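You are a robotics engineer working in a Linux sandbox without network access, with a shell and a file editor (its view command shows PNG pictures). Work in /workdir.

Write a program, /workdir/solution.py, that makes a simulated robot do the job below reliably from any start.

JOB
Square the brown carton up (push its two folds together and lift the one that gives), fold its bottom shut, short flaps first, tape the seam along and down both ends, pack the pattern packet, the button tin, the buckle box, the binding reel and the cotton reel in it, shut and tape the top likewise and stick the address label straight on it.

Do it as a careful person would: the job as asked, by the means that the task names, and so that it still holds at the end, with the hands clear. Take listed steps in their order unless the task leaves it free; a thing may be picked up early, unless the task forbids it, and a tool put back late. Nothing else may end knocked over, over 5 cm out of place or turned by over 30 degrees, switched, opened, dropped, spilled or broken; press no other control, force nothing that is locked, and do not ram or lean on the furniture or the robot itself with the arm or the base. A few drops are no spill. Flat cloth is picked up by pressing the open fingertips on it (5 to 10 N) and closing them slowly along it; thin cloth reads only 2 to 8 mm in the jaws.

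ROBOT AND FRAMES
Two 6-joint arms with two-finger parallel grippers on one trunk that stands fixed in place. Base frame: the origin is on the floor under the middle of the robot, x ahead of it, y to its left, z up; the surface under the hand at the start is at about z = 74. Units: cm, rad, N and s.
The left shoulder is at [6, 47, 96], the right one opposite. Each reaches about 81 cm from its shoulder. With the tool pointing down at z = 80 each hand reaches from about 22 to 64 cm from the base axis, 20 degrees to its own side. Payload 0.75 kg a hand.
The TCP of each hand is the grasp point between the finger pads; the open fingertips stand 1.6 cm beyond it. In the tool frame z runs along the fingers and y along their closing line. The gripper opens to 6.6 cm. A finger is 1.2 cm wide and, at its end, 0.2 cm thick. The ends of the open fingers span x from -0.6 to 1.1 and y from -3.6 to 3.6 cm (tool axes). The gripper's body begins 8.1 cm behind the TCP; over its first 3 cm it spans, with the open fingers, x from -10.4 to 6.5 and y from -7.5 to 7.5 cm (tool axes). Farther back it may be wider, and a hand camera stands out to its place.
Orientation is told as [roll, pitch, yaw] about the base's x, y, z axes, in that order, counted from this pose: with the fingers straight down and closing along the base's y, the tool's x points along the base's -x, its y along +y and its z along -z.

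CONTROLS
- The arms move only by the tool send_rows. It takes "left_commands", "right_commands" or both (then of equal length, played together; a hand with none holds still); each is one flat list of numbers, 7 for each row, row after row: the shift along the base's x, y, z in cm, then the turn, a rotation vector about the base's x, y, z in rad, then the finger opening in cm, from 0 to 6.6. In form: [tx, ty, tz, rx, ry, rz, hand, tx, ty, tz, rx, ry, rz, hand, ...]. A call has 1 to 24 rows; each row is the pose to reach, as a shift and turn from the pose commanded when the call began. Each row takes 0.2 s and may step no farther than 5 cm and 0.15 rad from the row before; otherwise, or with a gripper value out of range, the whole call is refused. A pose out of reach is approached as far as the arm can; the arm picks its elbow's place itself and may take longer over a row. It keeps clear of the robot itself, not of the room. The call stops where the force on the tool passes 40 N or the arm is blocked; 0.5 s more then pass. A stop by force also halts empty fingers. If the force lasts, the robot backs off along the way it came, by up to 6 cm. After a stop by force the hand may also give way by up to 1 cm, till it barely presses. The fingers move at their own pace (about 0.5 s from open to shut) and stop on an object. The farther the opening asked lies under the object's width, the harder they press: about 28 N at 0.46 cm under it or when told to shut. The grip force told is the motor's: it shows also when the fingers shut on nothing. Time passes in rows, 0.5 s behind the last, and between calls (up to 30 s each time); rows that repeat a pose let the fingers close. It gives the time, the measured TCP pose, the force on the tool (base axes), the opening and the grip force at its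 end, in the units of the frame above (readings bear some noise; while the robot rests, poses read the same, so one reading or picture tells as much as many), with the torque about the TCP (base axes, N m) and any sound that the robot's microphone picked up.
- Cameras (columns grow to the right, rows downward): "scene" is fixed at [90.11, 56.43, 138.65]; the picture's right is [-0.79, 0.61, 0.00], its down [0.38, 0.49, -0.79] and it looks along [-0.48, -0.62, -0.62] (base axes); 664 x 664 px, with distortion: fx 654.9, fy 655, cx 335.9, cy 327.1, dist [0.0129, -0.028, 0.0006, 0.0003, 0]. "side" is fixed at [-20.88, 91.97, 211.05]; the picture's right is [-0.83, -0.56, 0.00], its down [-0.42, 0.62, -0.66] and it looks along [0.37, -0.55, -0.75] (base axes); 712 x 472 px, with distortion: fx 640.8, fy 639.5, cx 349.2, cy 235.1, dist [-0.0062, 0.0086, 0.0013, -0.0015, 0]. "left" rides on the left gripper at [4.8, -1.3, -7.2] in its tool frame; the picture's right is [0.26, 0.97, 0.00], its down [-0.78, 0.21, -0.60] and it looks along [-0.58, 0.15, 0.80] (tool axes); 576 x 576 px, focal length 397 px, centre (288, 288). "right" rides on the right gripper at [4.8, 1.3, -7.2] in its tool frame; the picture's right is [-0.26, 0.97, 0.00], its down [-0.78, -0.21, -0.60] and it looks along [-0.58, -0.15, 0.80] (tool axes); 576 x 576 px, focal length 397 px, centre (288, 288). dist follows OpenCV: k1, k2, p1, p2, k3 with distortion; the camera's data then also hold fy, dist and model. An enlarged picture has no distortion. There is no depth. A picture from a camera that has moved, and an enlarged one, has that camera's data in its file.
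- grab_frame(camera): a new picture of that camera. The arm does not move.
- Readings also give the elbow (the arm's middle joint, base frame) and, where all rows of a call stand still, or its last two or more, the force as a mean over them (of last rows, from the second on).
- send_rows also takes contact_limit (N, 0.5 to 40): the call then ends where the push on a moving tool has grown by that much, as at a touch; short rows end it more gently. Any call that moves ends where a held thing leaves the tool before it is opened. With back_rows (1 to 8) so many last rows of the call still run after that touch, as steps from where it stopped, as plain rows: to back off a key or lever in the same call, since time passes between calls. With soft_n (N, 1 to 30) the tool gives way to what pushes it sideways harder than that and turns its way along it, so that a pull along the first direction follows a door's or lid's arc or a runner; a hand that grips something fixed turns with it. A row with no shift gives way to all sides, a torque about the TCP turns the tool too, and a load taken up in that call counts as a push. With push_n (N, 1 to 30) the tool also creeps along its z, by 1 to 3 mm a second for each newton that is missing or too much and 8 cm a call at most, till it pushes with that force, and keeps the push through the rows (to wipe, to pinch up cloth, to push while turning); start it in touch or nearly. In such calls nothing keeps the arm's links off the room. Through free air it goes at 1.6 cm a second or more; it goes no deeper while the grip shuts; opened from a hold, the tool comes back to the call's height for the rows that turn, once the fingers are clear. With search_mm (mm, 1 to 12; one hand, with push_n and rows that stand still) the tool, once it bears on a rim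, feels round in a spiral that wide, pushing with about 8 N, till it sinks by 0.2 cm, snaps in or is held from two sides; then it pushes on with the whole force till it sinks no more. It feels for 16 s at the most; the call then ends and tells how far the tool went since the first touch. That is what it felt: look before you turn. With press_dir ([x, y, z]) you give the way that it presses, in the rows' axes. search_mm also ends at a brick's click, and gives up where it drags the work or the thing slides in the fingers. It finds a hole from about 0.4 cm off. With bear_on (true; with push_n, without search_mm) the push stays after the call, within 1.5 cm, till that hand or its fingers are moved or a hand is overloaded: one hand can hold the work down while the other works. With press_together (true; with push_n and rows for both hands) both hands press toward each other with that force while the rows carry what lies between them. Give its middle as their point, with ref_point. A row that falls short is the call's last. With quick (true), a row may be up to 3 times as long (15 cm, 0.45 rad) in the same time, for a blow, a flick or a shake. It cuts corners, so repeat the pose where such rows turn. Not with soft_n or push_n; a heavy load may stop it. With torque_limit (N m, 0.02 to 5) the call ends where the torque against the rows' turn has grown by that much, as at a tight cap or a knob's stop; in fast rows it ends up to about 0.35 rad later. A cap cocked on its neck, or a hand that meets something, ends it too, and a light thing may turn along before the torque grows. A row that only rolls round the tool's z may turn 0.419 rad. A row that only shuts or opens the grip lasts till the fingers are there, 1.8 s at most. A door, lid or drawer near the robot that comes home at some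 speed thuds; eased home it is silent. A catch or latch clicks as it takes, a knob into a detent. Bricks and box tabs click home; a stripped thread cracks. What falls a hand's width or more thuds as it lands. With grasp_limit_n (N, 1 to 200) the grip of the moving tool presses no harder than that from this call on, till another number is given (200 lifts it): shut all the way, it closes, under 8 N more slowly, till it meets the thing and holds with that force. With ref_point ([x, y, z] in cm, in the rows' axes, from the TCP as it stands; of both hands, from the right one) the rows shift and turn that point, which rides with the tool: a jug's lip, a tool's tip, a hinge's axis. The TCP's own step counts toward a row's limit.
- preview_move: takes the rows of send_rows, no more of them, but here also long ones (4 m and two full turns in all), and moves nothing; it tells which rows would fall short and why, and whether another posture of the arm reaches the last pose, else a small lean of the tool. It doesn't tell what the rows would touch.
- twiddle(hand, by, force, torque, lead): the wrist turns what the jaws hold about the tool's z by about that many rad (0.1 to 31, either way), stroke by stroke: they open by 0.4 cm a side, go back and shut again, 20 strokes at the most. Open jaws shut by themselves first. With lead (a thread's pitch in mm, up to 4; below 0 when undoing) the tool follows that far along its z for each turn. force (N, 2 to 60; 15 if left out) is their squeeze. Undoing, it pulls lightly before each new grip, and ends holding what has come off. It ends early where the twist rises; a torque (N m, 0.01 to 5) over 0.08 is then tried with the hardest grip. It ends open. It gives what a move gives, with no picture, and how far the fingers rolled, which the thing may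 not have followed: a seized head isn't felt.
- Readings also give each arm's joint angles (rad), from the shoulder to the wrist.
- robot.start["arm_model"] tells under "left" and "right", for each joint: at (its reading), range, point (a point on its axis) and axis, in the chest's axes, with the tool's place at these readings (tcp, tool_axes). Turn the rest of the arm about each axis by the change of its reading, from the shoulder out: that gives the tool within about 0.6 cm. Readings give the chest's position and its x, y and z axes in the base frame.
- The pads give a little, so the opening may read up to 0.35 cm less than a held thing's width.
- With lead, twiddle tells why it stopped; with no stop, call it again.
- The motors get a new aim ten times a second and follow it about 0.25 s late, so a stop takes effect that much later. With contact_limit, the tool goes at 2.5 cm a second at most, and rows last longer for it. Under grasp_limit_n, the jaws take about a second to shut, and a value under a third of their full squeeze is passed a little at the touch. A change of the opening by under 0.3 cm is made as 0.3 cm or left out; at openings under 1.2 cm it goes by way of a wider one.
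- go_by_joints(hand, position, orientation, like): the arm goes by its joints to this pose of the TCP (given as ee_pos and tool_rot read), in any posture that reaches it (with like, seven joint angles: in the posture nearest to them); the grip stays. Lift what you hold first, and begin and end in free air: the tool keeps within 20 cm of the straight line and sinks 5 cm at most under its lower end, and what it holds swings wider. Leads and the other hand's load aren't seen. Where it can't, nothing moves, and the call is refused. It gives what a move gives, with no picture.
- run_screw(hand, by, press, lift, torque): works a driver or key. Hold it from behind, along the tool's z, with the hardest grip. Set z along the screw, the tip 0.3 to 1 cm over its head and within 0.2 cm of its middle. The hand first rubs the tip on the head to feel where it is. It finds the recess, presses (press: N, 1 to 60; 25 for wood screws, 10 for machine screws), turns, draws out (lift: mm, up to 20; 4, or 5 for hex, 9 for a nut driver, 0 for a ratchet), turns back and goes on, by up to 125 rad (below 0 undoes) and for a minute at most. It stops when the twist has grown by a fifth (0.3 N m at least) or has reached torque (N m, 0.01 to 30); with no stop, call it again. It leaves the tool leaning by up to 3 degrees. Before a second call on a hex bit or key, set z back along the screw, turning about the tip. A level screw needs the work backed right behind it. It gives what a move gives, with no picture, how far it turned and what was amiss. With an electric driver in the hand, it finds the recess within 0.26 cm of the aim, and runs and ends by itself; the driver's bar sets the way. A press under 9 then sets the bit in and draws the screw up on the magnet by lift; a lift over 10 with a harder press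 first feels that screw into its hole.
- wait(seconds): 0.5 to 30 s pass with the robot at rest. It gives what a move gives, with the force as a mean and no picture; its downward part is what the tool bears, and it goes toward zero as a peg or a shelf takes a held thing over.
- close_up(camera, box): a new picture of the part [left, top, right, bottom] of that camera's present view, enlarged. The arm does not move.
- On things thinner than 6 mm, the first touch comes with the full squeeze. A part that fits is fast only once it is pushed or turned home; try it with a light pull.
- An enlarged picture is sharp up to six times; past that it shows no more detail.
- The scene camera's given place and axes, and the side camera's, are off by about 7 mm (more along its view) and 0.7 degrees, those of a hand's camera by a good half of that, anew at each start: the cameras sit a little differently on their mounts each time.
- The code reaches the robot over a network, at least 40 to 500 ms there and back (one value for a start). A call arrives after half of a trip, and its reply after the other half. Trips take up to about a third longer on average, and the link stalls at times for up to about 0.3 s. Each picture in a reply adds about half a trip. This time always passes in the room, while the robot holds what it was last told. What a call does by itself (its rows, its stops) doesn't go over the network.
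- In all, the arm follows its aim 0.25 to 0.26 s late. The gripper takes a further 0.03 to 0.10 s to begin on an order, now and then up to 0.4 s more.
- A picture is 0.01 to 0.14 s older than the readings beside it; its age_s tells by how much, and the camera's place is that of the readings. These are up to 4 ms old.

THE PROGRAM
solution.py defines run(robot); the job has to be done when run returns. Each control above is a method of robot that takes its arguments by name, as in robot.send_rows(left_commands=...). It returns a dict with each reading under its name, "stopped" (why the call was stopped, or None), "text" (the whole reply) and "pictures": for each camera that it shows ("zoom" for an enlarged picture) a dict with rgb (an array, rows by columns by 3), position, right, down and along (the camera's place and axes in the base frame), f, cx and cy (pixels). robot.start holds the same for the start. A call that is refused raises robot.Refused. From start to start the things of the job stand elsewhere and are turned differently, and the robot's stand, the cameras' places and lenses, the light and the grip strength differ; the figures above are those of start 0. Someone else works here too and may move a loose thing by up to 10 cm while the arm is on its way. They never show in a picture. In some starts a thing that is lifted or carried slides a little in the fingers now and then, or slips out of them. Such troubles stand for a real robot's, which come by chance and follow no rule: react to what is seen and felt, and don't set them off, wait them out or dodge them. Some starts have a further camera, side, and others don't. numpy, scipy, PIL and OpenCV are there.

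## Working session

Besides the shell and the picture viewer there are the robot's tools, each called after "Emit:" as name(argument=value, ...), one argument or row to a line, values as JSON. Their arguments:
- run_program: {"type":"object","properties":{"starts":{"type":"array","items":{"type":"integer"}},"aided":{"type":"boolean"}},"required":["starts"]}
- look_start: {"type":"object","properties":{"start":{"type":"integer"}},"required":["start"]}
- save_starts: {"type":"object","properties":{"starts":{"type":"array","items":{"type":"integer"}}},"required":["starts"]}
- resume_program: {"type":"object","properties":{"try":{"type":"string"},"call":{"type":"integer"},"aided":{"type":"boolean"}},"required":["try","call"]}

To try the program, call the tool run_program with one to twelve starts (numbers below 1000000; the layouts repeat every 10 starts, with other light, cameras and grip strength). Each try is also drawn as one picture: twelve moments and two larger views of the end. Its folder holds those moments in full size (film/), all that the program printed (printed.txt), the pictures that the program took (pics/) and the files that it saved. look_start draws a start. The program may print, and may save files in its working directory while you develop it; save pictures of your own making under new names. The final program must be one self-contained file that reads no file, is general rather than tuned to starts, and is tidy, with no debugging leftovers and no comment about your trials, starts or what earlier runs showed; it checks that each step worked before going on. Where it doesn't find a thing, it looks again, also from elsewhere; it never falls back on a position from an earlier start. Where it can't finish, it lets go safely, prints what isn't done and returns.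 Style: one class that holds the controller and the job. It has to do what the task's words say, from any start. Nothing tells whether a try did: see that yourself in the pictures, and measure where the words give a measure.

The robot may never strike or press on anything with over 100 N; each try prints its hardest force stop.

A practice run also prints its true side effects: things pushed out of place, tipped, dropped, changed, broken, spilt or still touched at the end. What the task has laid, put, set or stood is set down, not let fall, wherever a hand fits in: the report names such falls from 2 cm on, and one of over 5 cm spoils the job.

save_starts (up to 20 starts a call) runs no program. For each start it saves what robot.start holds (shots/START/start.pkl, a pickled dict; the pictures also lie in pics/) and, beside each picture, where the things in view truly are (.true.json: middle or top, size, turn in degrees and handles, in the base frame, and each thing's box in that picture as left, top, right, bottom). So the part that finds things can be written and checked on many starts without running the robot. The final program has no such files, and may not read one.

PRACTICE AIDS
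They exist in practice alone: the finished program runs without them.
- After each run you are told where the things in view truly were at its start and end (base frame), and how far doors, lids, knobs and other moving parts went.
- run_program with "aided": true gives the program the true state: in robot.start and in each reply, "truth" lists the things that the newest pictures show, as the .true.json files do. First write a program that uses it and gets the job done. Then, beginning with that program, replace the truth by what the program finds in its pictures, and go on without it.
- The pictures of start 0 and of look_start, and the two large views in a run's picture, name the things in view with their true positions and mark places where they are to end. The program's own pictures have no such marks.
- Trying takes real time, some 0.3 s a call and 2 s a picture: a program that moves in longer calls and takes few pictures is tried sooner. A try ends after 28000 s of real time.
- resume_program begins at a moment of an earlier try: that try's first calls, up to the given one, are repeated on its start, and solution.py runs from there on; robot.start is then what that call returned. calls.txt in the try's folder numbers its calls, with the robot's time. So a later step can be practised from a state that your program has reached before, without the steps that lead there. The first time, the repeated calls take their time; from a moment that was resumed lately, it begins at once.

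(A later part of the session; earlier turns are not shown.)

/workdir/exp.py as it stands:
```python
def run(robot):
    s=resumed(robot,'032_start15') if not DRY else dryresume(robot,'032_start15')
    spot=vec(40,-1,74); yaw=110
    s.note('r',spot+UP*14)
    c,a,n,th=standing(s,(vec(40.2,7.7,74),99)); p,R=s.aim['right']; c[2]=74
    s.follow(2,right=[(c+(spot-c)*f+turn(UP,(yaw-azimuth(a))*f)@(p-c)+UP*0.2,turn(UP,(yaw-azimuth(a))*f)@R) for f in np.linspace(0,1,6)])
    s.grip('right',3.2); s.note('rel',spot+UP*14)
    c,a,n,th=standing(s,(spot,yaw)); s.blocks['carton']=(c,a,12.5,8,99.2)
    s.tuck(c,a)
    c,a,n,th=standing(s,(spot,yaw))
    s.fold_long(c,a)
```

```bash
cd /workdir && ls && wc -l src/*.py exp.py
```

```text
base.py
dry.py
exp.py
fake.py
fit2.py
fit3.pkl
fit3.py
fit4.py
fitk.py
geo.py
keys
kin.py
last.sh
lastn.sh
lastz.sh
lg.sh
lib.py
log.txt
mk.sh
mkkeys.py
mont.py
old
pics
rec.pkl
runs
shots
solution.py
src
start0
t1.py
t10.py
t11.py
t12.py
t13.py
t2.py
t3.py
t4.py
t5.py
t6.py
t7.py
t8.py
t9.py
v
  143 src/00_head.py
  153 src/10_motion.py
   81 src/30_square.py
   94 src/40_turn.py
   73 src/90_dev.py
   11 exp.py
  555 total
```

```bash
cd /workdir && cat src/00_head.py src/10_motion.py
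```

```text
"""Square a flat carton, tape its bottom, pack it, tape its top and label it, with two arms."""
import cv2
import numpy as np
from scipy.optimize import least_squares
from scipy.spatial.transform import Rotation

HANDS = ("left", "right")
UP = np.array([0.0, 0.0, 1.0])
TABLE = 74.0

# Arm: shoulder places, link lengths (cm), joint ranges (rad) and joint stiffness (N m / rad).
SHOULDER = {"left": np.array([6.0, 47.0, 96.0]), "right": np.array([6.0, -47.0, 96.0])}
MIRROR = {"left": -1.0, "right": 1.0}
UPPER_ARM, FOREARM, HAND, ELBOW_OFFSET = 30.594, 30.0, 19.97, np.arctan2(6, 30)
JOINT_RANGE = np.array([[-3.054, 3.054], [-1.815, 1.2217], [0.035, 3.1067],
                        [-3.054, 3.054], [-1.8326, 2.199], [-3.054, 3.054]])
STIFFNESS = np.array([76.0, 150.0, 230.0, 65.0, 100.0, 15.0])
# Droop of each joint (mrad) for a cm of lever of elbow, wrist, hand and hand camera, and its friction (mrad, share of droop).
WEIGHT = np.array([[0, 0, 0, 0], [0.172, 0.349, 0.37, -0.09], [0, 0.283, 0, 0],
                   [0, 0, 0.97, -0.04], [0, 0, 0.72, -0.19], [0, 0, 0, 0.48]])
FRICTION = np.array([[4.8, 2.1, 2.0, 3.2, 2.6, 6.3], [0, 0.53, 0.88, 0.07, 0.11, 0]])
TIP, EDGE, OPEN, SPREAD = 1.6, 0.6, 6.6, 5.0

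# Points that outline a hand, in tool axes from the TCP.
OUTLINE = np.array([(x, side * y, z) for side in (-1, 1) for x, y, z in [
    (0, 3.6, 1.6), (0, 0.5, 1.6), (1.8, 4.5, -3), (-1.8, 4.5, -3), (2.8, 7.5, -8.1), (-2.8, 7.5, -8.1), (2.8, 7.5, -12),
    (-2.8, 7.5, -12), (6.5, 2.3, -6.5), (6.5, 2.3, -9), (-7, 2.2, -9), (-10.4, 2.2, -10), (-10.4, 2.2, -14),
    (3.5, 3.5, -16), (-3.5, 3.5, -16), (3.5, 3.5, -23), (-3.5, 3.5, -23)]])

# Carton, between its creases.
LONG, WIDE, HIGH, FLAP, CARD = 22.0, 15.0, 10.0, 7.5, 0.35


def vec(*values):
    return np.array(values, float)


def unit(v):
    return np.asarray(v, float) / np.linalg.norm(v)


def sind(a):
    return np.sin(np.radians(a))


def cosd(a):
    return np.cos(np.radians(a))


def heading(a):
    """The level unit vector at an azimuth in degrees."""
    return vec(cosd(a), sind(a), 0)


def azimuth(v):
    return np.degrees(np.arctan2(v[1], v[0]))


def rotation(rotvec):
    return Rotation.from_rotvec(rotvec).as_matrix()


def turn(axis, degrees):
    return rotation(unit(axis) * np.radians(degrees))


def rotvec(R):
    return Rotation.from_matrix(R).as_rotvec()


def tool_axes(z, y):
    """Tool axes with the fingers along z and their closing line as near to y as it gets."""
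    z = unit(z)
    y = unit(y - z * (y @ z))
    return np.column_stack([np.cross(y, z), y, z])


def about_y(a):
    c, s = np.cos(a), np.sin(a)
    return np.array([[c, 0, s], [0, 1, 0], [-s, 0, c]])


def about_z(a):
    c, s = np.cos(a), np.sin(a)
    return np.array([[c, -s, 0], [s, c, 0], [0, 0, 1]])


def forward(hand, q):
    """The TCP's place and axes at the six joint angles q."""
    m = MIRROR[hand]
    waist = about_z(m * q[0])
    fore = waist @ about_y(q[1] + q[2])
    R = fore @ about_z(m * q[3]) @ about_y(q[4]) @ about_z(m * q[5])
    upper = waist @ about_y(q[1] + ELBOW_OFFSET)
    return SHOULDER[hand] + upper[:, 2] * UPPER_ARM + fore[:, 2] * FOREARM + R[:, 2] * HAND, R


def stretch(hand, p, R):
    """How far the wrist is from the shoulder with the tool at this pose."""
    return np.linalg.norm(p - R[:, 2] * HAND - SHOULDER[hand])


def postures(hand, p, R):
    """The two sets of joint angles that reach a pose, or come nearest to it."""
    m = MIRROR[hand]
    w = p - R[:, 2] * HAND - SHOULDER[hand]
    waist = np.arctan2(w[1], w[0])
    bend = np.arccos(np.clip((w @ w - UPPER_ARM ** 2 - FOREARM ** 2) / (2 * UPPER_ARM * FOREARM), -1, 0.995))
    lift = np.arctan2(np.hypot(w[0], w[1]), w[2]) - np.arctan2(FOREARM * np.sin(bend), UPPER_ARM + FOREARM * np.cos(bend))
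    M = (about_z(waist) @ about_y(lift + bend)).T @ R
    roll, pitch, spin = np.arctan2(M[1, 2], M[0, 2]), np.arccos(np.clip(M[2, 2], -1, 1)), np.arctan2(M[2, 1], -M[2, 0])
    arm = [m * waist, lift - ELBOW_OFFSET, bend + ELBOW_OFFSET]
    return (vec(*arm, m * roll, pitch, m * spin),
            vec(*arm, m * (roll - np.copysign(np.pi, roll)), -pitch, m * (spin - np.copysign(np.pi, spin))))


def room(q):
    """The least distance of a joint from the end of its range."""
    return min((q - JOINT_RANGE[:, 0]).min(), (JOINT_RANGE[:, 1] - q).min())


def nearest_posture(hand, p, R, near):
    return min(postures(hand, p, R), key=lambda q: np.abs(q - near).sum())


def yielding(hand, q):
    """The joints' droop under the arm's own weight, and their give for a newton at the TCP (both in rad)."""
    def marks(q):
        p, R = forward(hand, q)
        return vec(*p, UPPER_ARM * np.cos(q[1] + ELBOW_OFFSET), p[2] - R[2, 2] * HAND, R[2, 2] * 10, R[2, 0] * 10)

    slopes = (np.array([marks(q + 1e-5 * e) for e in np.eye(6)]) - marks(q)) / 1e-5
    return -(slopes[:, 3:] * WEIGHT).sum(axis=1) / 1000, slopes[:, :3] / STIFFNESS[:, None] / 100


def at_tip(point, R, edge=0.0, side=0.0):
    """The TCP pose that puts the fingertips' middle at a point, or a spot beside it along the tool's x and y."""
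    return point - R @ vec(edge, side, TIP), R


class Trouble(Exception):
    """A step did not work and could not be mended."""


class Packer:
    """The controller and the job."""

    def __init__(self, robot):
        self.robot = robot
        self.reply = robot.start
        self.sent, self.aim, self.planned, self.push = {}, {}, {}, {}
        self.bias = {h: np.zeros(3) for h in HANDS}
        self.slip = {h: np.zeros(6) for h in HANDS}
        for h in HANDS:
            self.adopt(h, anew=True)
        self.gap = {h: OPEN for h in HANDS}
        self.blocks = {"stand": (vec(0, 0, 0), heading(0), 18, 70, 84)}

    # ---------------------------------------------------------------- moving the arms

    def pose(self, hand):
        axes = Rotation.from_euler("xyz", self.reply[hand + "_tool_rot"]).as_matrix() @ np.diag([-1.0, 1.0, -1.0])
        return vec(*self.reply[hand + "_ee_pos"]), axes

    def joints(self, hand):
        return np.delete(vec(*self.reply[hand + "_joint angles"]), 2)

    def tips(self, hand, edge=0.0, side=0.0):
        p, R = self.pose(hand)
        return p + R @ vec(edge, side, TIP)

    def adopt(self, hand, anew=False):
        """Take the measured pose as the aim, so that the next move starts free of strain."""
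        q = self.planned[hand] = self.joints(hand)
        self.aim[hand], self.push[hand] = forward(hand, q), np.zeros(3)
        if anew:
            self.sent[hand] = forward(hand, q - 0.87 * yielding(hand, q)[0])

    def order(self, hand, q, force):
        """The pose to ask for so that the soft joints come to rest at q and exert the force."""
        droop, give = yielding(hand, q)
        lead = give @ force - droop
        self.slip[hand] = np.clip(self.slip[hand] + (q - self.planned[hand]) / 0.002, -1, 1)
        self.planned[hand] = q
        lead += 0.9 * self.slip[hand] * (FRICTION[0] / 1000 + FRICTION[1] * np.abs(lead))
        p, R = forward(hand, np.clip(q + lead, JOINT_RANGE[:, 0] + 0.01, JOINT_RANGE[:, 1] - 0.01))
        return p + self.bias[hand], R

    @staticmethod
    def between(starts, ends, step, angle):
        """Poses on straight lines from each hand's start to its end, as many as the longest way needs."""
        swings = {h: rotvec(ends[h][1] @ starts[h][1].T) for h in ends}
        count = int(np.ceil(max(1, *(max(np.linalg.norm(ends[h][0] - starts[h][0]) / step, np.linalg.norm(swings[h]) / angle)
                                     for h in ends))))
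        return [(f, {h: (starts[h][0] + (ends[h][0] - starts[h][0]) * f, rotation(swings[h] * f) @ starts[h][1]) for h in ends})
                for f in np.arange(1, count + 1) / count]

    def send(self, rows, **options):
        """Play rows of (place, axes, opening) for each hand; False if the robot stopped on the way."""
        for first in range(0, len(rows), 24):
            part = rows[first:first + 24]
            commands = {h + "_commands": [float(x) for p, R, gap in (row[h] for row in part)
                                          for x in (*(p - self.sent[h][0]), *rotvec(R @ self.sent[h][1].T), gap)] for h in part[0]}
            self.reply = self.robot.send_rows(**commands, **options)
            for h, (p, R, gap) in part[-1].items():
                self.sent[h], self.gap[h] = (p, R), gap
                if self.reply["stopped"]:
                    self.adopt(h, anew=True)
            if self.reply["stopped"]:
                return False
        return True

    def drive(self, plans, step=4.0, **options):
        """Pass through waypoints of (joint angles, opening, force) in straight lines."""
        rows, last = [], dict(self.sent)
        for points in zip(*plans.values()):
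            points = dict(zip(plans, points))
            goals = {h: forward(h, points[h][0]) for h in plans}
            begin = dict(self.planned)
            for f, poses in self.between(self.aim, goals, step, 0.135):
                orders = {h: self.order(h, nearest_posture(h, *poses[h], begin[h] + (q - begin[h]) * f),
                                        self.push[h] + (force - self.push[h]) * f) for h, (q, gap, force) in points.items()}
                rows += [{h: (*row[h], points[h][1]) for h in plans} for _, row in self.between(last, orders, 4.95, 0.148)]
                last = orders
            for h in plans:
                self.aim[h], self.push[h] = goals[h], points[h][2]
        return self.send(rows, **options)

    def waypoint(self, hand, near, p=None, R=None, gap=None, force=None):
        p = self.aim[hand][0] if p is None else p
        R = self.aim[hand][1] if R is None else R
        return (nearest_posture(hand, p, R, near), self.gap[hand] if gap is None else gap,
                np.zeros(3) if force is None else force)

    def follow(self, step=4.0, options=None, **paths):
        """Move one or both hands in straight lines through lists of (place, axes[, opening[, force]])."""
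        plans = {}
        for h, path in paths.items():
            plans[h], near = [], self.planned[h]
            for goal in path:
                plans[h].append(self.waypoint(h, near, *goal))
                near = plans[h][-1][0]
        return self.drive(plans, step, **(options or {}))

    def move(self, step=4.0, options=None, **goals):
        return self.follow(step, options, **{h: [goal] for h, goal in goals.items()})

    def shifted(self, hand, by, gap=None):
        return self.aim[hand][0] + by, self.aim[hand][1], gap

    def headroom(self, p, R, margin=2.0):
        """How far a hand at this pose has to rise to be clear of the table and of what stands on it."""
        points = p + OUTLINE @ R.T
        need = TABLE + margin - points[:, 2].min()
        for centre, way, half_length, half_width, top in self.blocks.values():
            d = points - centre
            over = (np.abs(d @ way) < half_length + margin) & (np.abs(d @ np.cross(UP, way)) < half_width + margin)
            if over.any():
                need = max(need, top + margin - points[over, 2].min())
        return max(need, 0.0)

    def swing(self, **goals):
        """Go to poses along straight lines of the joints, rising over what is in the way."""
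        plans, parts = {}, np.linspace(0, 1, 41)
        for h, (p, R, *rest) in goals.items():
            q0, q1 = self.planned[h], postures(h, p, R)[0]
            line = [q0 + (q1 - q0) * f for f in parts]
            poses = [forward(h, q) for q in line]
            need = np.array([self.headroom(*pose) for pose in poses])
            rise = np.maximum((need - 25 * np.abs(parts[:, None] - parts)).max(axis=1), 0)
            path = [q0] + [nearest_posture(h, pose[0] + UP * dz, pose[1], q) for q, pose, dz in zip(line, poses, rise)] + [q1]
            poses = [forward(h, q) for q in path]
            rows = [max(np.linalg.norm(b[0] - a[0]) / 4.2, np.linalg.norm(rotvec(b[1] @ a[1].T)) / 0.128, 1e-6)
                    for a, b in zip(poses, poses[1:])]
            plans[h] = (np.array(path), np.cumsum([0] + rows), rest[0] if rest and rest[0] is not None else self.gap[h])
        count = int(np.ceil(max(rows[-1] for _, rows, _ in plans.values())))
        return self.drive({h: [(vec(*(np.interp(f * rows[-1], rows, joint) for joint in path.T)), gap, np.zeros(3))
                               for f in np.arange(1, count + 1) / count] for h, (path, rows, gap) in plans.items()}, 4.9)

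    def settle(self, *hands, within=0.25):
        """Correct what the free hands are still off their aims."""
        off = {h: self.aim[h][0] - self.pose(h)[0] for h in hands}
        late = [h for h in hands if np.linalg.norm(off[h]) > within]
        for h in late:
            self.bias[h] = np.clip(self.bias[h] + 0.7 * off[h], -1.2, 1.2)
        if late:
            self.drive({h: [(self.planned[h], self.gap[h], self.push[h])] for h in late})

    def grip(self, hand, gap, **options):
        return self.drive({hand: [(self.planned[hand], gap, self.push[hand])]}, **options)

    def land(self, **goals):
        """Lower the fingertips to rest lightly on the table at these poses."""
        self.move(0.8, **{h: (p - UP * 0.45, R) for h, (p, R) in goals.items()})
        for h in goals:
            self.adopt(h)
```

```bash
cd /workdir && cat src/30_square.py src/40_turn.py src/90_dev.py exp.py dry.py mk.sh
```

```text
    # ---------------------------------------------------------------- squaring the carton

    @staticmethod
    def leaning(inward, lean, cube_inward=True):
        """Tool axes: fingers down, their tips leaning toward `inward`, closing across that direction."""
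        z = inward * sind(lean) - UP * cosd(lean)
        return tool_axes(z, np.cross(inward, UP) * (1 if cube_inward else -1))

    def drag(self, fold, left, by):
        """Slide the flat carton to the left, or to the right, with the fingertips of one hand on top of it."""
        hand, way = ("right", left) if by > 0 else ("left", -left)
        R = self.leaning(way, 15)
        spot = fold - left * (20 if by > 0 else 12) + UP * 1.0
        self.swing(**{hand: (*at_tip(spot + UP * 6, R, -EDGE), OPEN)})
        self.move(1.5, **{hand: at_tip(spot + UP * 0.3, R, -EDGE)})
        force = way * 3 - UP * 6
        self.follow(1.0, **{hand: [(*at_tip(spot, R, -EDGE), OPEN, -UP * 6), (*at_tip(spot + left * by, R, -EDGE), OPEN, force)]})
        self.move(**{hand: at_tip(spot + left * by + UP * 7, R, -EDGE)})

    def both(self, holds, step=4.0):
        return self.follow(step, left=[h[0] for h in holds], right=[h[1] for h in holds])

    def square_up(self, fold, left, over=139):
        """Push the folds together and lift the right one. `fold` is the left one's middle, `left` points to it from the other."""
        stop, lifter = self.leaning(-left, 22), self.leaning(left, 16)
        near, far = fold + left * 2.0, fold - left * (LONG + WIDE + 2.4)
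        self.swing(left=(*at_tip(near + UP * 9, stop, -EDGE), SPREAD), right=(*at_tip(far + UP * 9, lifter, -EDGE), SPREAD))
        self.move(left=at_tip(near + UP * 2, stop, -EDGE), right=at_tip(far + UP * 2, lifter, -EDGE))
        self.settle(*HANDS)
        self.land(left=at_tip(near, stop, -EDGE), right=at_tip(far, lifter, -EDGE))
        self.move(right=self.shifted("right", UP * 0.35 + left * 0.6), left=self.shifted("left", UP * 0.05))
        apart = (self.tips("left", EDGE) - self.tips("right", EDGE)) @ left
        self.move(0.6, right=self.shifted("right", left * (apart - LONG - WIDE + 1.0)))
        near, far = self.tips("left", EDGE), self.tips("right", EDGE)

        def hold(angle, tilt, force):
            """Both hands with the carton opened by `angle` and its left corner raised by `tilt` about the edge on the table."""
            moved = -left * np.interp(angle, [40, 90], [0, 8]) - UP * np.interp(angle, [40, 90], [0, 0.6])
            a = near + moved + LONG * (left * (cosd(tilt) - 1) + UP * sind(tilt))
            b = far + moved + WIDE * (left * (1 - cosd(angle - tilt)) + UP * (sind(angle - tilt) - sind(2)))
            along = unit(b - a) * force
            return ((*at_tip(a, self.leaning(-left, max(22, angle - tilt - 37)), EDGE), SPREAD, along - UP * 2 * (angle < 15)),
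                    (*at_tip(b, self.leaning(left, np.interp(angle, [2, 8, 90, 150], [16, 23, 30, 40])), EDGE), SPREAD, -along))

        self.both([hold(a, 0, f) for a, f in [(2, 8), (3, 14), (5, 16), (8, 18), (11, 20), (14, 21), (17, 21)]], 1.5)
        self.note("lifted")
        self.both([hold(a, 0, np.interp(a, [17, 38], [20, 5])) for a in range(20, 42, 3)])
        self.both([hold(a, (a - 42) * 0.66, 3) for a in range(46, 96, 5)])
        self.both([hold(a, (a - 42) * 0.66, 3) for a in np.linspace(96, over, 13)])
        self.both([hold(a, t, 0) for a, t in zip(np.linspace(over, 92, 12), np.linspace((over - 42) * 0.66, 22, 12))])
        p, R = self.aim["right"]
        self.both([(hold(92, t, 0)[0], (p - left * out + UP * out / 2, R)) for t, out in ((20, 2), (17, 5), (14, 8))])
        self.follow(1.0, left=[self.shifted("left", left * 3), self.shifted("left", left * 5 + UP * 3)])
        self.note("free", fold - left * 22 + UP * 8)

    def stand_up(self, centre, along, angle, place, yaw):
        """Pinch the upper bottom flap of the lying tube and raise it until the tube stands on its top flaps."""
        axis = np.cross(along, UP)
        hinge = centre + (UP * sind(angle) - along * cosd(angle)) * WIDE / 2 + UP * CARD / 2 - axis * HIGH / 2
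        lever = UP * (WIDE + CARD) - axis * (HIGH + FLAP)

        def pinch(hinge, R, gap, back=0.0):
            z = R @ (axis * cosd(20) - along * sind(20))
            return hinge - R @ axis * 5.0 - z * back, tool_axes(z, R @ UP), gap

        self.blocks["carton"] = (centre, along, 13.5, 12.6, TABLE + 15.5)
        R = turn(along, 20)
        self.swing(left=pinch(hinge - UP * 0.8, R, OPEN, 7), right=(vec(34, -26, 104), self.endwise("right", -heading(yaw), 28), 0))
        self.move(2, left=pinch(hinge - UP * 0.8, R, OPEN))
        self.follow(left=[pinch(hinge + UP * dz, R, gap) for dz, gap in ((0, 5), (1, 3), (2, 0), (3, 0))])
        self.note("pinched", centre)
        path = []
        for f in np.linspace(0, 1, 15):
            R = turn(UP, (yaw - azimuth(along)) * f) @ turn(along, 20 + 70 * f)
            spot = hinge + (place + heading(yaw - 90) * WIDE / 2 - hinge) * f
            spot[2] = TABLE + (R @ lever)[2] + np.interp(f, [0, 0.8, 1], [2.5, 2.5, 1.6])
            path.append(pinch(spot, R, 0))
        self.follow(left=path)
        self.note("up", place + UP * 14)
        self.blocks["carton"] = (place, heading(yaw), 12.5, 8, TABLE + HIGH + 2 * FLAP)

    # ---------------------------------------------------------------- flaps

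    @staticmethod
    def endwise(hand, out, lean, aside=0.0):
        """Tool axes: closing line along `out`, the hand leaning back toward `out` and by `aside` toward its camera."""
        camera = np.cross(out, UP) * MIRROR[hand]
        return tool_axes(-UP - out * np.tan(np.radians(lean)) - camera * np.tan(np.radians(aside)), -out * MIRROR[hand])

    def anchor(self, hand, hinge, along, approach=0.0):
        """Pinch the upright flap that stands on `hinge`."""
        own = -along * MIRROR[hand]
        z = -UP * cosd(25) - own * sind(25)
        R = tool_axes(z, np.cross(own, UP))
        spot = hinge + UP * 4.8 + own * 1.5
        if approach:
            self.swing(**{hand: (spot + UP * approach, R, OPEN)})
        else:
            self.grip(hand, 3)
        self.move(2, **{hand: (spot, R)})
        self.grip(hand, 0)

    def fold_short(self, hand, corner, out, start, over):
        """Fold in the short flap whose hinge has its middle at `corner`, starting next to the corner that is held."""
        side = np.cross(UP, out) * MIRROR[hand]

        def push(angle, clear=0.0, force=4.0):
            along, normal = UP * cosd(angle) - out * sind(angle), out * cosd(angle) + UP * sind(angle)
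            R = self.endwise(hand, out, 28, np.interp(angle, [35, 90], [-12, 8]))
            spot = corner + side * np.interp(angle, [35, 80], [start, 1.5]) + along * np.interp(angle, [30, 90], [6.2, 5.5])
            return (*at_tip(spot + normal * (CARD + clear), R), 0, -normal * force)

        self.swing(**{hand: push(0, 5, 0)[:3]})
        self.move(**{hand: push(0, 3, 0)})
        self.settle(hand)
        self.follow(1.5, **{hand: [push(0, 0, 0)] + [push(a) for a in (0, 10, 20, 30)]})
        self.note("30", corner)
        self.follow(1.5, **{hand: [push(a) for a in range(40, 91, 10)]})
        self.note("90", corner)
        self.follow(1.5, **{hand: [push(a, 0, 6) for a in np.linspace(100, over, 6)]})
        self.note("over", corner)
        self.follow(2, **{hand: [push(a, 0, 0) for a in (120, 100, 80, 60)] + [push(60, 9, 0)]})
        self.note("let", corner)

    def on_flap(self, hinge, out, angle, R, radius, clear=0.0, gap=0.0, force=0.0):
        """Fingertips on the outer face of a flap that is folded in by `angle`."""
        along, normal = UP * cosd(angle) - out * sind(angle), out * cosd(angle) + UP * sind(angle)
        return (*at_tip(hinge + along * radius + normal * (CARD + clear), R), gap, -normal * force)

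    def tuck(self, rim, along):
        """Hold both short flaps flat and bend the near long flap in over them, so that it keeps them down."""
        across = np.cross(along, UP)
        hinge = rim - across * (WIDE + CARD) / 2 - along * 5.3

        def astride(angle, radius, gap):
            R = turn(along, angle) @ tool_axes(along * sind(10) - UP * cosd(10), -across)
            return (*at_tip(hinge + turn(along, angle) @ UP * radius, R), gap)

        def press(height):
            return (*at_tip(rim + along * 6.5 + across * 3 + UP * height, self.endwise("left", along, 33, -5)), 0)

        self.move(left=press(9), right=astride(0, 6, 3.2))
        self.move(1.5, left=press(-0.2), right=astride(0, -0.2, 3.2))
        self.note("flat", rim, 18)
        self.follow(1.5, right=[astride(a, a / 27 - 0.2, 3.2) for a in (11, 22, 32)])
        self.note("rolled", rim, 18)
        self.follow(left=[press(1), press(4), self.shifted("left", along * 10 + UP * 9)], right=[astride(32, 1.2, gap) for gap in (1.5, 0, 0)])
        self.note("pinch", rim, 18)
        self.follow(1.5, right=[astride(a, 1.2, 0) for a in (40, 48)])
        self.note("48", rim, 18)
        self.follow(2, right=[astride(30, 1.2, 0), astride(20, 1.2, 0), astride(20, 1.5, 2), astride(20, 2, 3), astride(20, 12, 3)])
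        self.note("let", rim, 18)

    def fold_long(self, rim, along):
        """Fold both long flaps down; the left hand stays on them, a finger on each."""
        across = np.cross(along, UP)
        R = tool_axes(-along * sind(35) - UP * cosd(35), across)
        gap = 4.5

        def far(angle, clear=0.0, force=3.0):
            p, _, _, push = self.on_flap(rim + across * WIDE / 2 + along * np.interp(angle, [30, 60], [0, 2]), across, angle, R, 5.4, clear, force=force)
            return p - across * gap / 2, R, gap, push

        def near(angle, clear=0.0, force=3.0):
            return self.on_flap(rim - across * WIDE / 2 - along * np.interp(angle, [50, 80], [0, 3]), -across, angle,
                                tool_axes(-UP + across * 0.45 + along * 0.6, across), np.interp(angle, [50, 85], [6, 4.5]), clear, force=force)

        p, _, _, _ = far(0, 2, 0)
        self.swing(left=(p + UP * 5, R, gap), right=near(20, 4, 0)[:3])
        self.move(left=far(0, 2, 0), right=near(20, 2, 0))
        for a, b in ((0, 20), (20, 40), (40, 65), (55, 85), (70, 90), (90, 90)):
            self.move(1.2, left=far(a), right=near(b))
            self.note(f"{a} {b}", rim if a in (20, 55, 90) else None, 18)
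        self.move(right=self.shifted("right", UP * 8 - along * 10), left=far(90, 0, 8))
        self.note("held", rim, 18)
# ======== development aids
import pickle, glob, copy
DRY=False
np.set_printoptions(precision=1,suppress=True,linewidth=200)
_log=open('log.txt','w')
def log(*a):
    _log.write(' '.join(f'{x:.2f}' if isinstance(x,float) else str(x) for x in a)+'\n'); _log.flush()
def _short(n): return n.replace('brown carton','').replace(' flap','').replace('bottom','B').replace('top','T').replace(' ','')
def angles(tr):
    T={_short(t['name']):t for t in tr if t['name'].startswith('brown')}; out=''
    for n in ('rightwall','leftwall','backwall'):
        if n in T: out+=f"th={T[n]['now'] if n!='backwall' else 180-T[n]['now']:.0f}"; break
    for e in 'BT': out+=' '+e+'['+' '.join(f"{n[0]}{T[n+e]['now']:.0f}" for n in ('front','back','left','right') if n+e in T)+']'
    if '' in T: t=T['']; out+=f" C={t['centre']} y{t['yaw']:.0f} t{t['tilt']}"
    return out
def _proj(pic,P):
    P=np.asarray(P,float)-pic['position']; return pic['cx']+pic['f']*(P@pic['right'])/(P@pic['along']),pic['cy']+pic['f']*(P@pic['down'])/(P@pic['along'])
def which(robot):
    key=robot.start['pictures']['scene']['rgb'][::16,::16].astype(int)
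    for f in glob.glob('/workdir/keys/*.npy'):
        if np.abs(np.load(f)-key).mean()<0.01: return int(f.split('/')[-1][:-4])
def shot(s,P,half=24,cam='scene'):
    if cam not in s.__dict__.setdefault('_fixed',{}): s._fixed[cam]=s.robot.start.get('pictures',{}).get(cam) or s.robot.grab_frame(camera=cam)['pictures'][cam]
    pic=s._fixed[cam]; u,v=_proj(pic,P); r=half*pic['f']/np.linalg.norm(np.asarray(P)-pic['position'])
    H,W=pic['rgb'].shape[:2]; r=min(r,H/2-1); u=np.clip(u,r,W-r); v=np.clip(v,r,H-r)
    r=s.robot.close_up(camera=cam,box=[int(b) for b in (u-r,v-r,u+r,v+r)]); s.reply=dict(s.reply,truth=r.get('truth',[]))
def note(s,tag,P=None,half=24,hands=HANDS):
    if P is not None: shot(s,vec(P[0],P[1],max(P[2],82)),half)
    if DRY: return
    o=f"{tag} t{s.reply['time']:.0f}"
    for h in hands:
        p=s.pose(h)[0]; o+=f" {h[0]}{p} e{p-s.aim[h][0]} F{np.round(s.reply[h+'_wrist_force']).astype(int)}"
    log(o,angles(s.reply.get('truth',[])),(s.reply['stopped'] or '')[:40])
Packer.note=note; Packer.shot=shot
def truth(s): return {t['name']:t for t in s.reply.get('truth',[])}
REC=[]; _send=Packer.send
def send(s,rows,**kw):
    ok=_send(s,rows,**kw); r=s.reply; rows={h:[x[h] for x in rows] for h in rows[0]}
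    REC.append(({k:v for k,v in r.items() if k not in ('pictures','text')},rows,dict(s.planned),kw,copy.deepcopy({k:v for k,v in s.__dict__.items() if k not in ('robot','reply','_fixed')}))); pickle.dump(REC,open('rec.pkl','wb'))
    odd=[k[:60]+':'+str(v)[:60] for k,v in r.items() if ('reach' in k or 'sound' in k or 'clear' in k or 'short' in k) and v and 'chest' not in k]
    if not ok or odd: log('  !!',(r['stopped'] or '')[:90],*odd)
    return ok
Packer.send=send
def flat_truth(s):
    T=truth(s); t=T.get('brown carton left wall') or T['brown carton back wall']; w=-vec(*t['axis']); left=np.cross(UP,w)
    fold=vec(*t['centre'])+left*(7.5 if 'left' in t['name'] else 26); fold[2]=TABLE
    return fold,left
def box_truth(s):
    """centre, a (toward the carton's left wall), t (toward its top), theta"""
    T=truth(s)
    for n in ('left','right','back'):
        w=T.get('brown carton %s wall'%n)
        if not w: continue
        c=vec(*w['centre']); k=unit(vec(*w['axis'])); d=unit(vec(*w['pivot'])-c); th=w['now']
        if n=='left': t=-k; d=turn(t,-1.3)@d; a=turn(t,th-180)@d; return c-a*11.18,a,t,th
        if n=='right': t=-k; d=turn(t,-1.3)@-d; a=turn(t,th-180)@d; return c+a*11.18,a,t,th
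        t=-k; th=180-th; a=turn(t,-0.9)@-d; return c-turn(t,180-th)@a*7.68,a,t,th
def look(s,P=(42,4,86)):
    shot(s,vec(*P),26); return box_truth(s)
def resumed(robot,*runs):
    s=Packer(robot); t=robot.start['time']
    for run in runs:
        for r,rows,pl,kw,st in pickle.load(open(f'/workdir/runs/{run}/rec.pkl','rb')):
            if r['time']>t+0.05: break
            s.__dict__.update(st)
    return s
def standing(s,dry=None):
    """middle of the rim, a, n (toward the back), theta"""
    if DRY: c,a,th=dry[0]+UP*12.6,heading(dry[1]),87
    else: c,a,t,th=box_truth(s)
    a=unit(a*vec(1,1,0)); c=vec(c[0],c[1],91.7); return c,a,np.cross(a,UP),th
def dryresume(robot,*runs):
    robot.start['time']=1e9; s=resumed(robot,*runs); robot.c=dict(s.sent); robot.q=dict(s.planned); return s
def run(robot):
    s=resumed(robot,'032_start15') if not DRY else dryresume(robot,'032_start15')
    spot=vec(40,-1,74); yaw=110
    s.note('r',spot+UP*14)
    c,a,n,th=standing(s,(vec(40.2,7.7,74),99)); p,R=s.aim['right']; c[2]=74
    s.follow(2,right=[(c+(spot-c)*f+turn(UP,(yaw-azimuth(a))*f)@(p-c)+UP*0.2,turn(UP,(yaw-azimuth(a))*f)@R) for f in np.linspace(0,1,6)])
    s.grip('right',3.2); s.note('rel',spot+UP*14)
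    c,a,n,th=standing(s,(spot,yaw)); s.blocks['carton']=(c,a,12.5,8,99.2)
    s.tuck(c,a)
    c,a,n,th=standing(s,(spot,yaw))
    s.fold_long(c,a)
import solution,fake,sys
solution.DRY=True
for S in [int(a) for a in sys.argv[1:] if a!='v'] or range(10):
    print('start',S); f=fake.Fake(S,solution,'v' in sys.argv)
    try: solution.run(f)
    except KeyError as e: print('KeyError',e)
    print('  calls',f.n,'time',round(f.t))
#!/bin/bash
cd /workdir; cat src/[0-9]*.py exp.py > solution.py; python3 -c "import solution"
```

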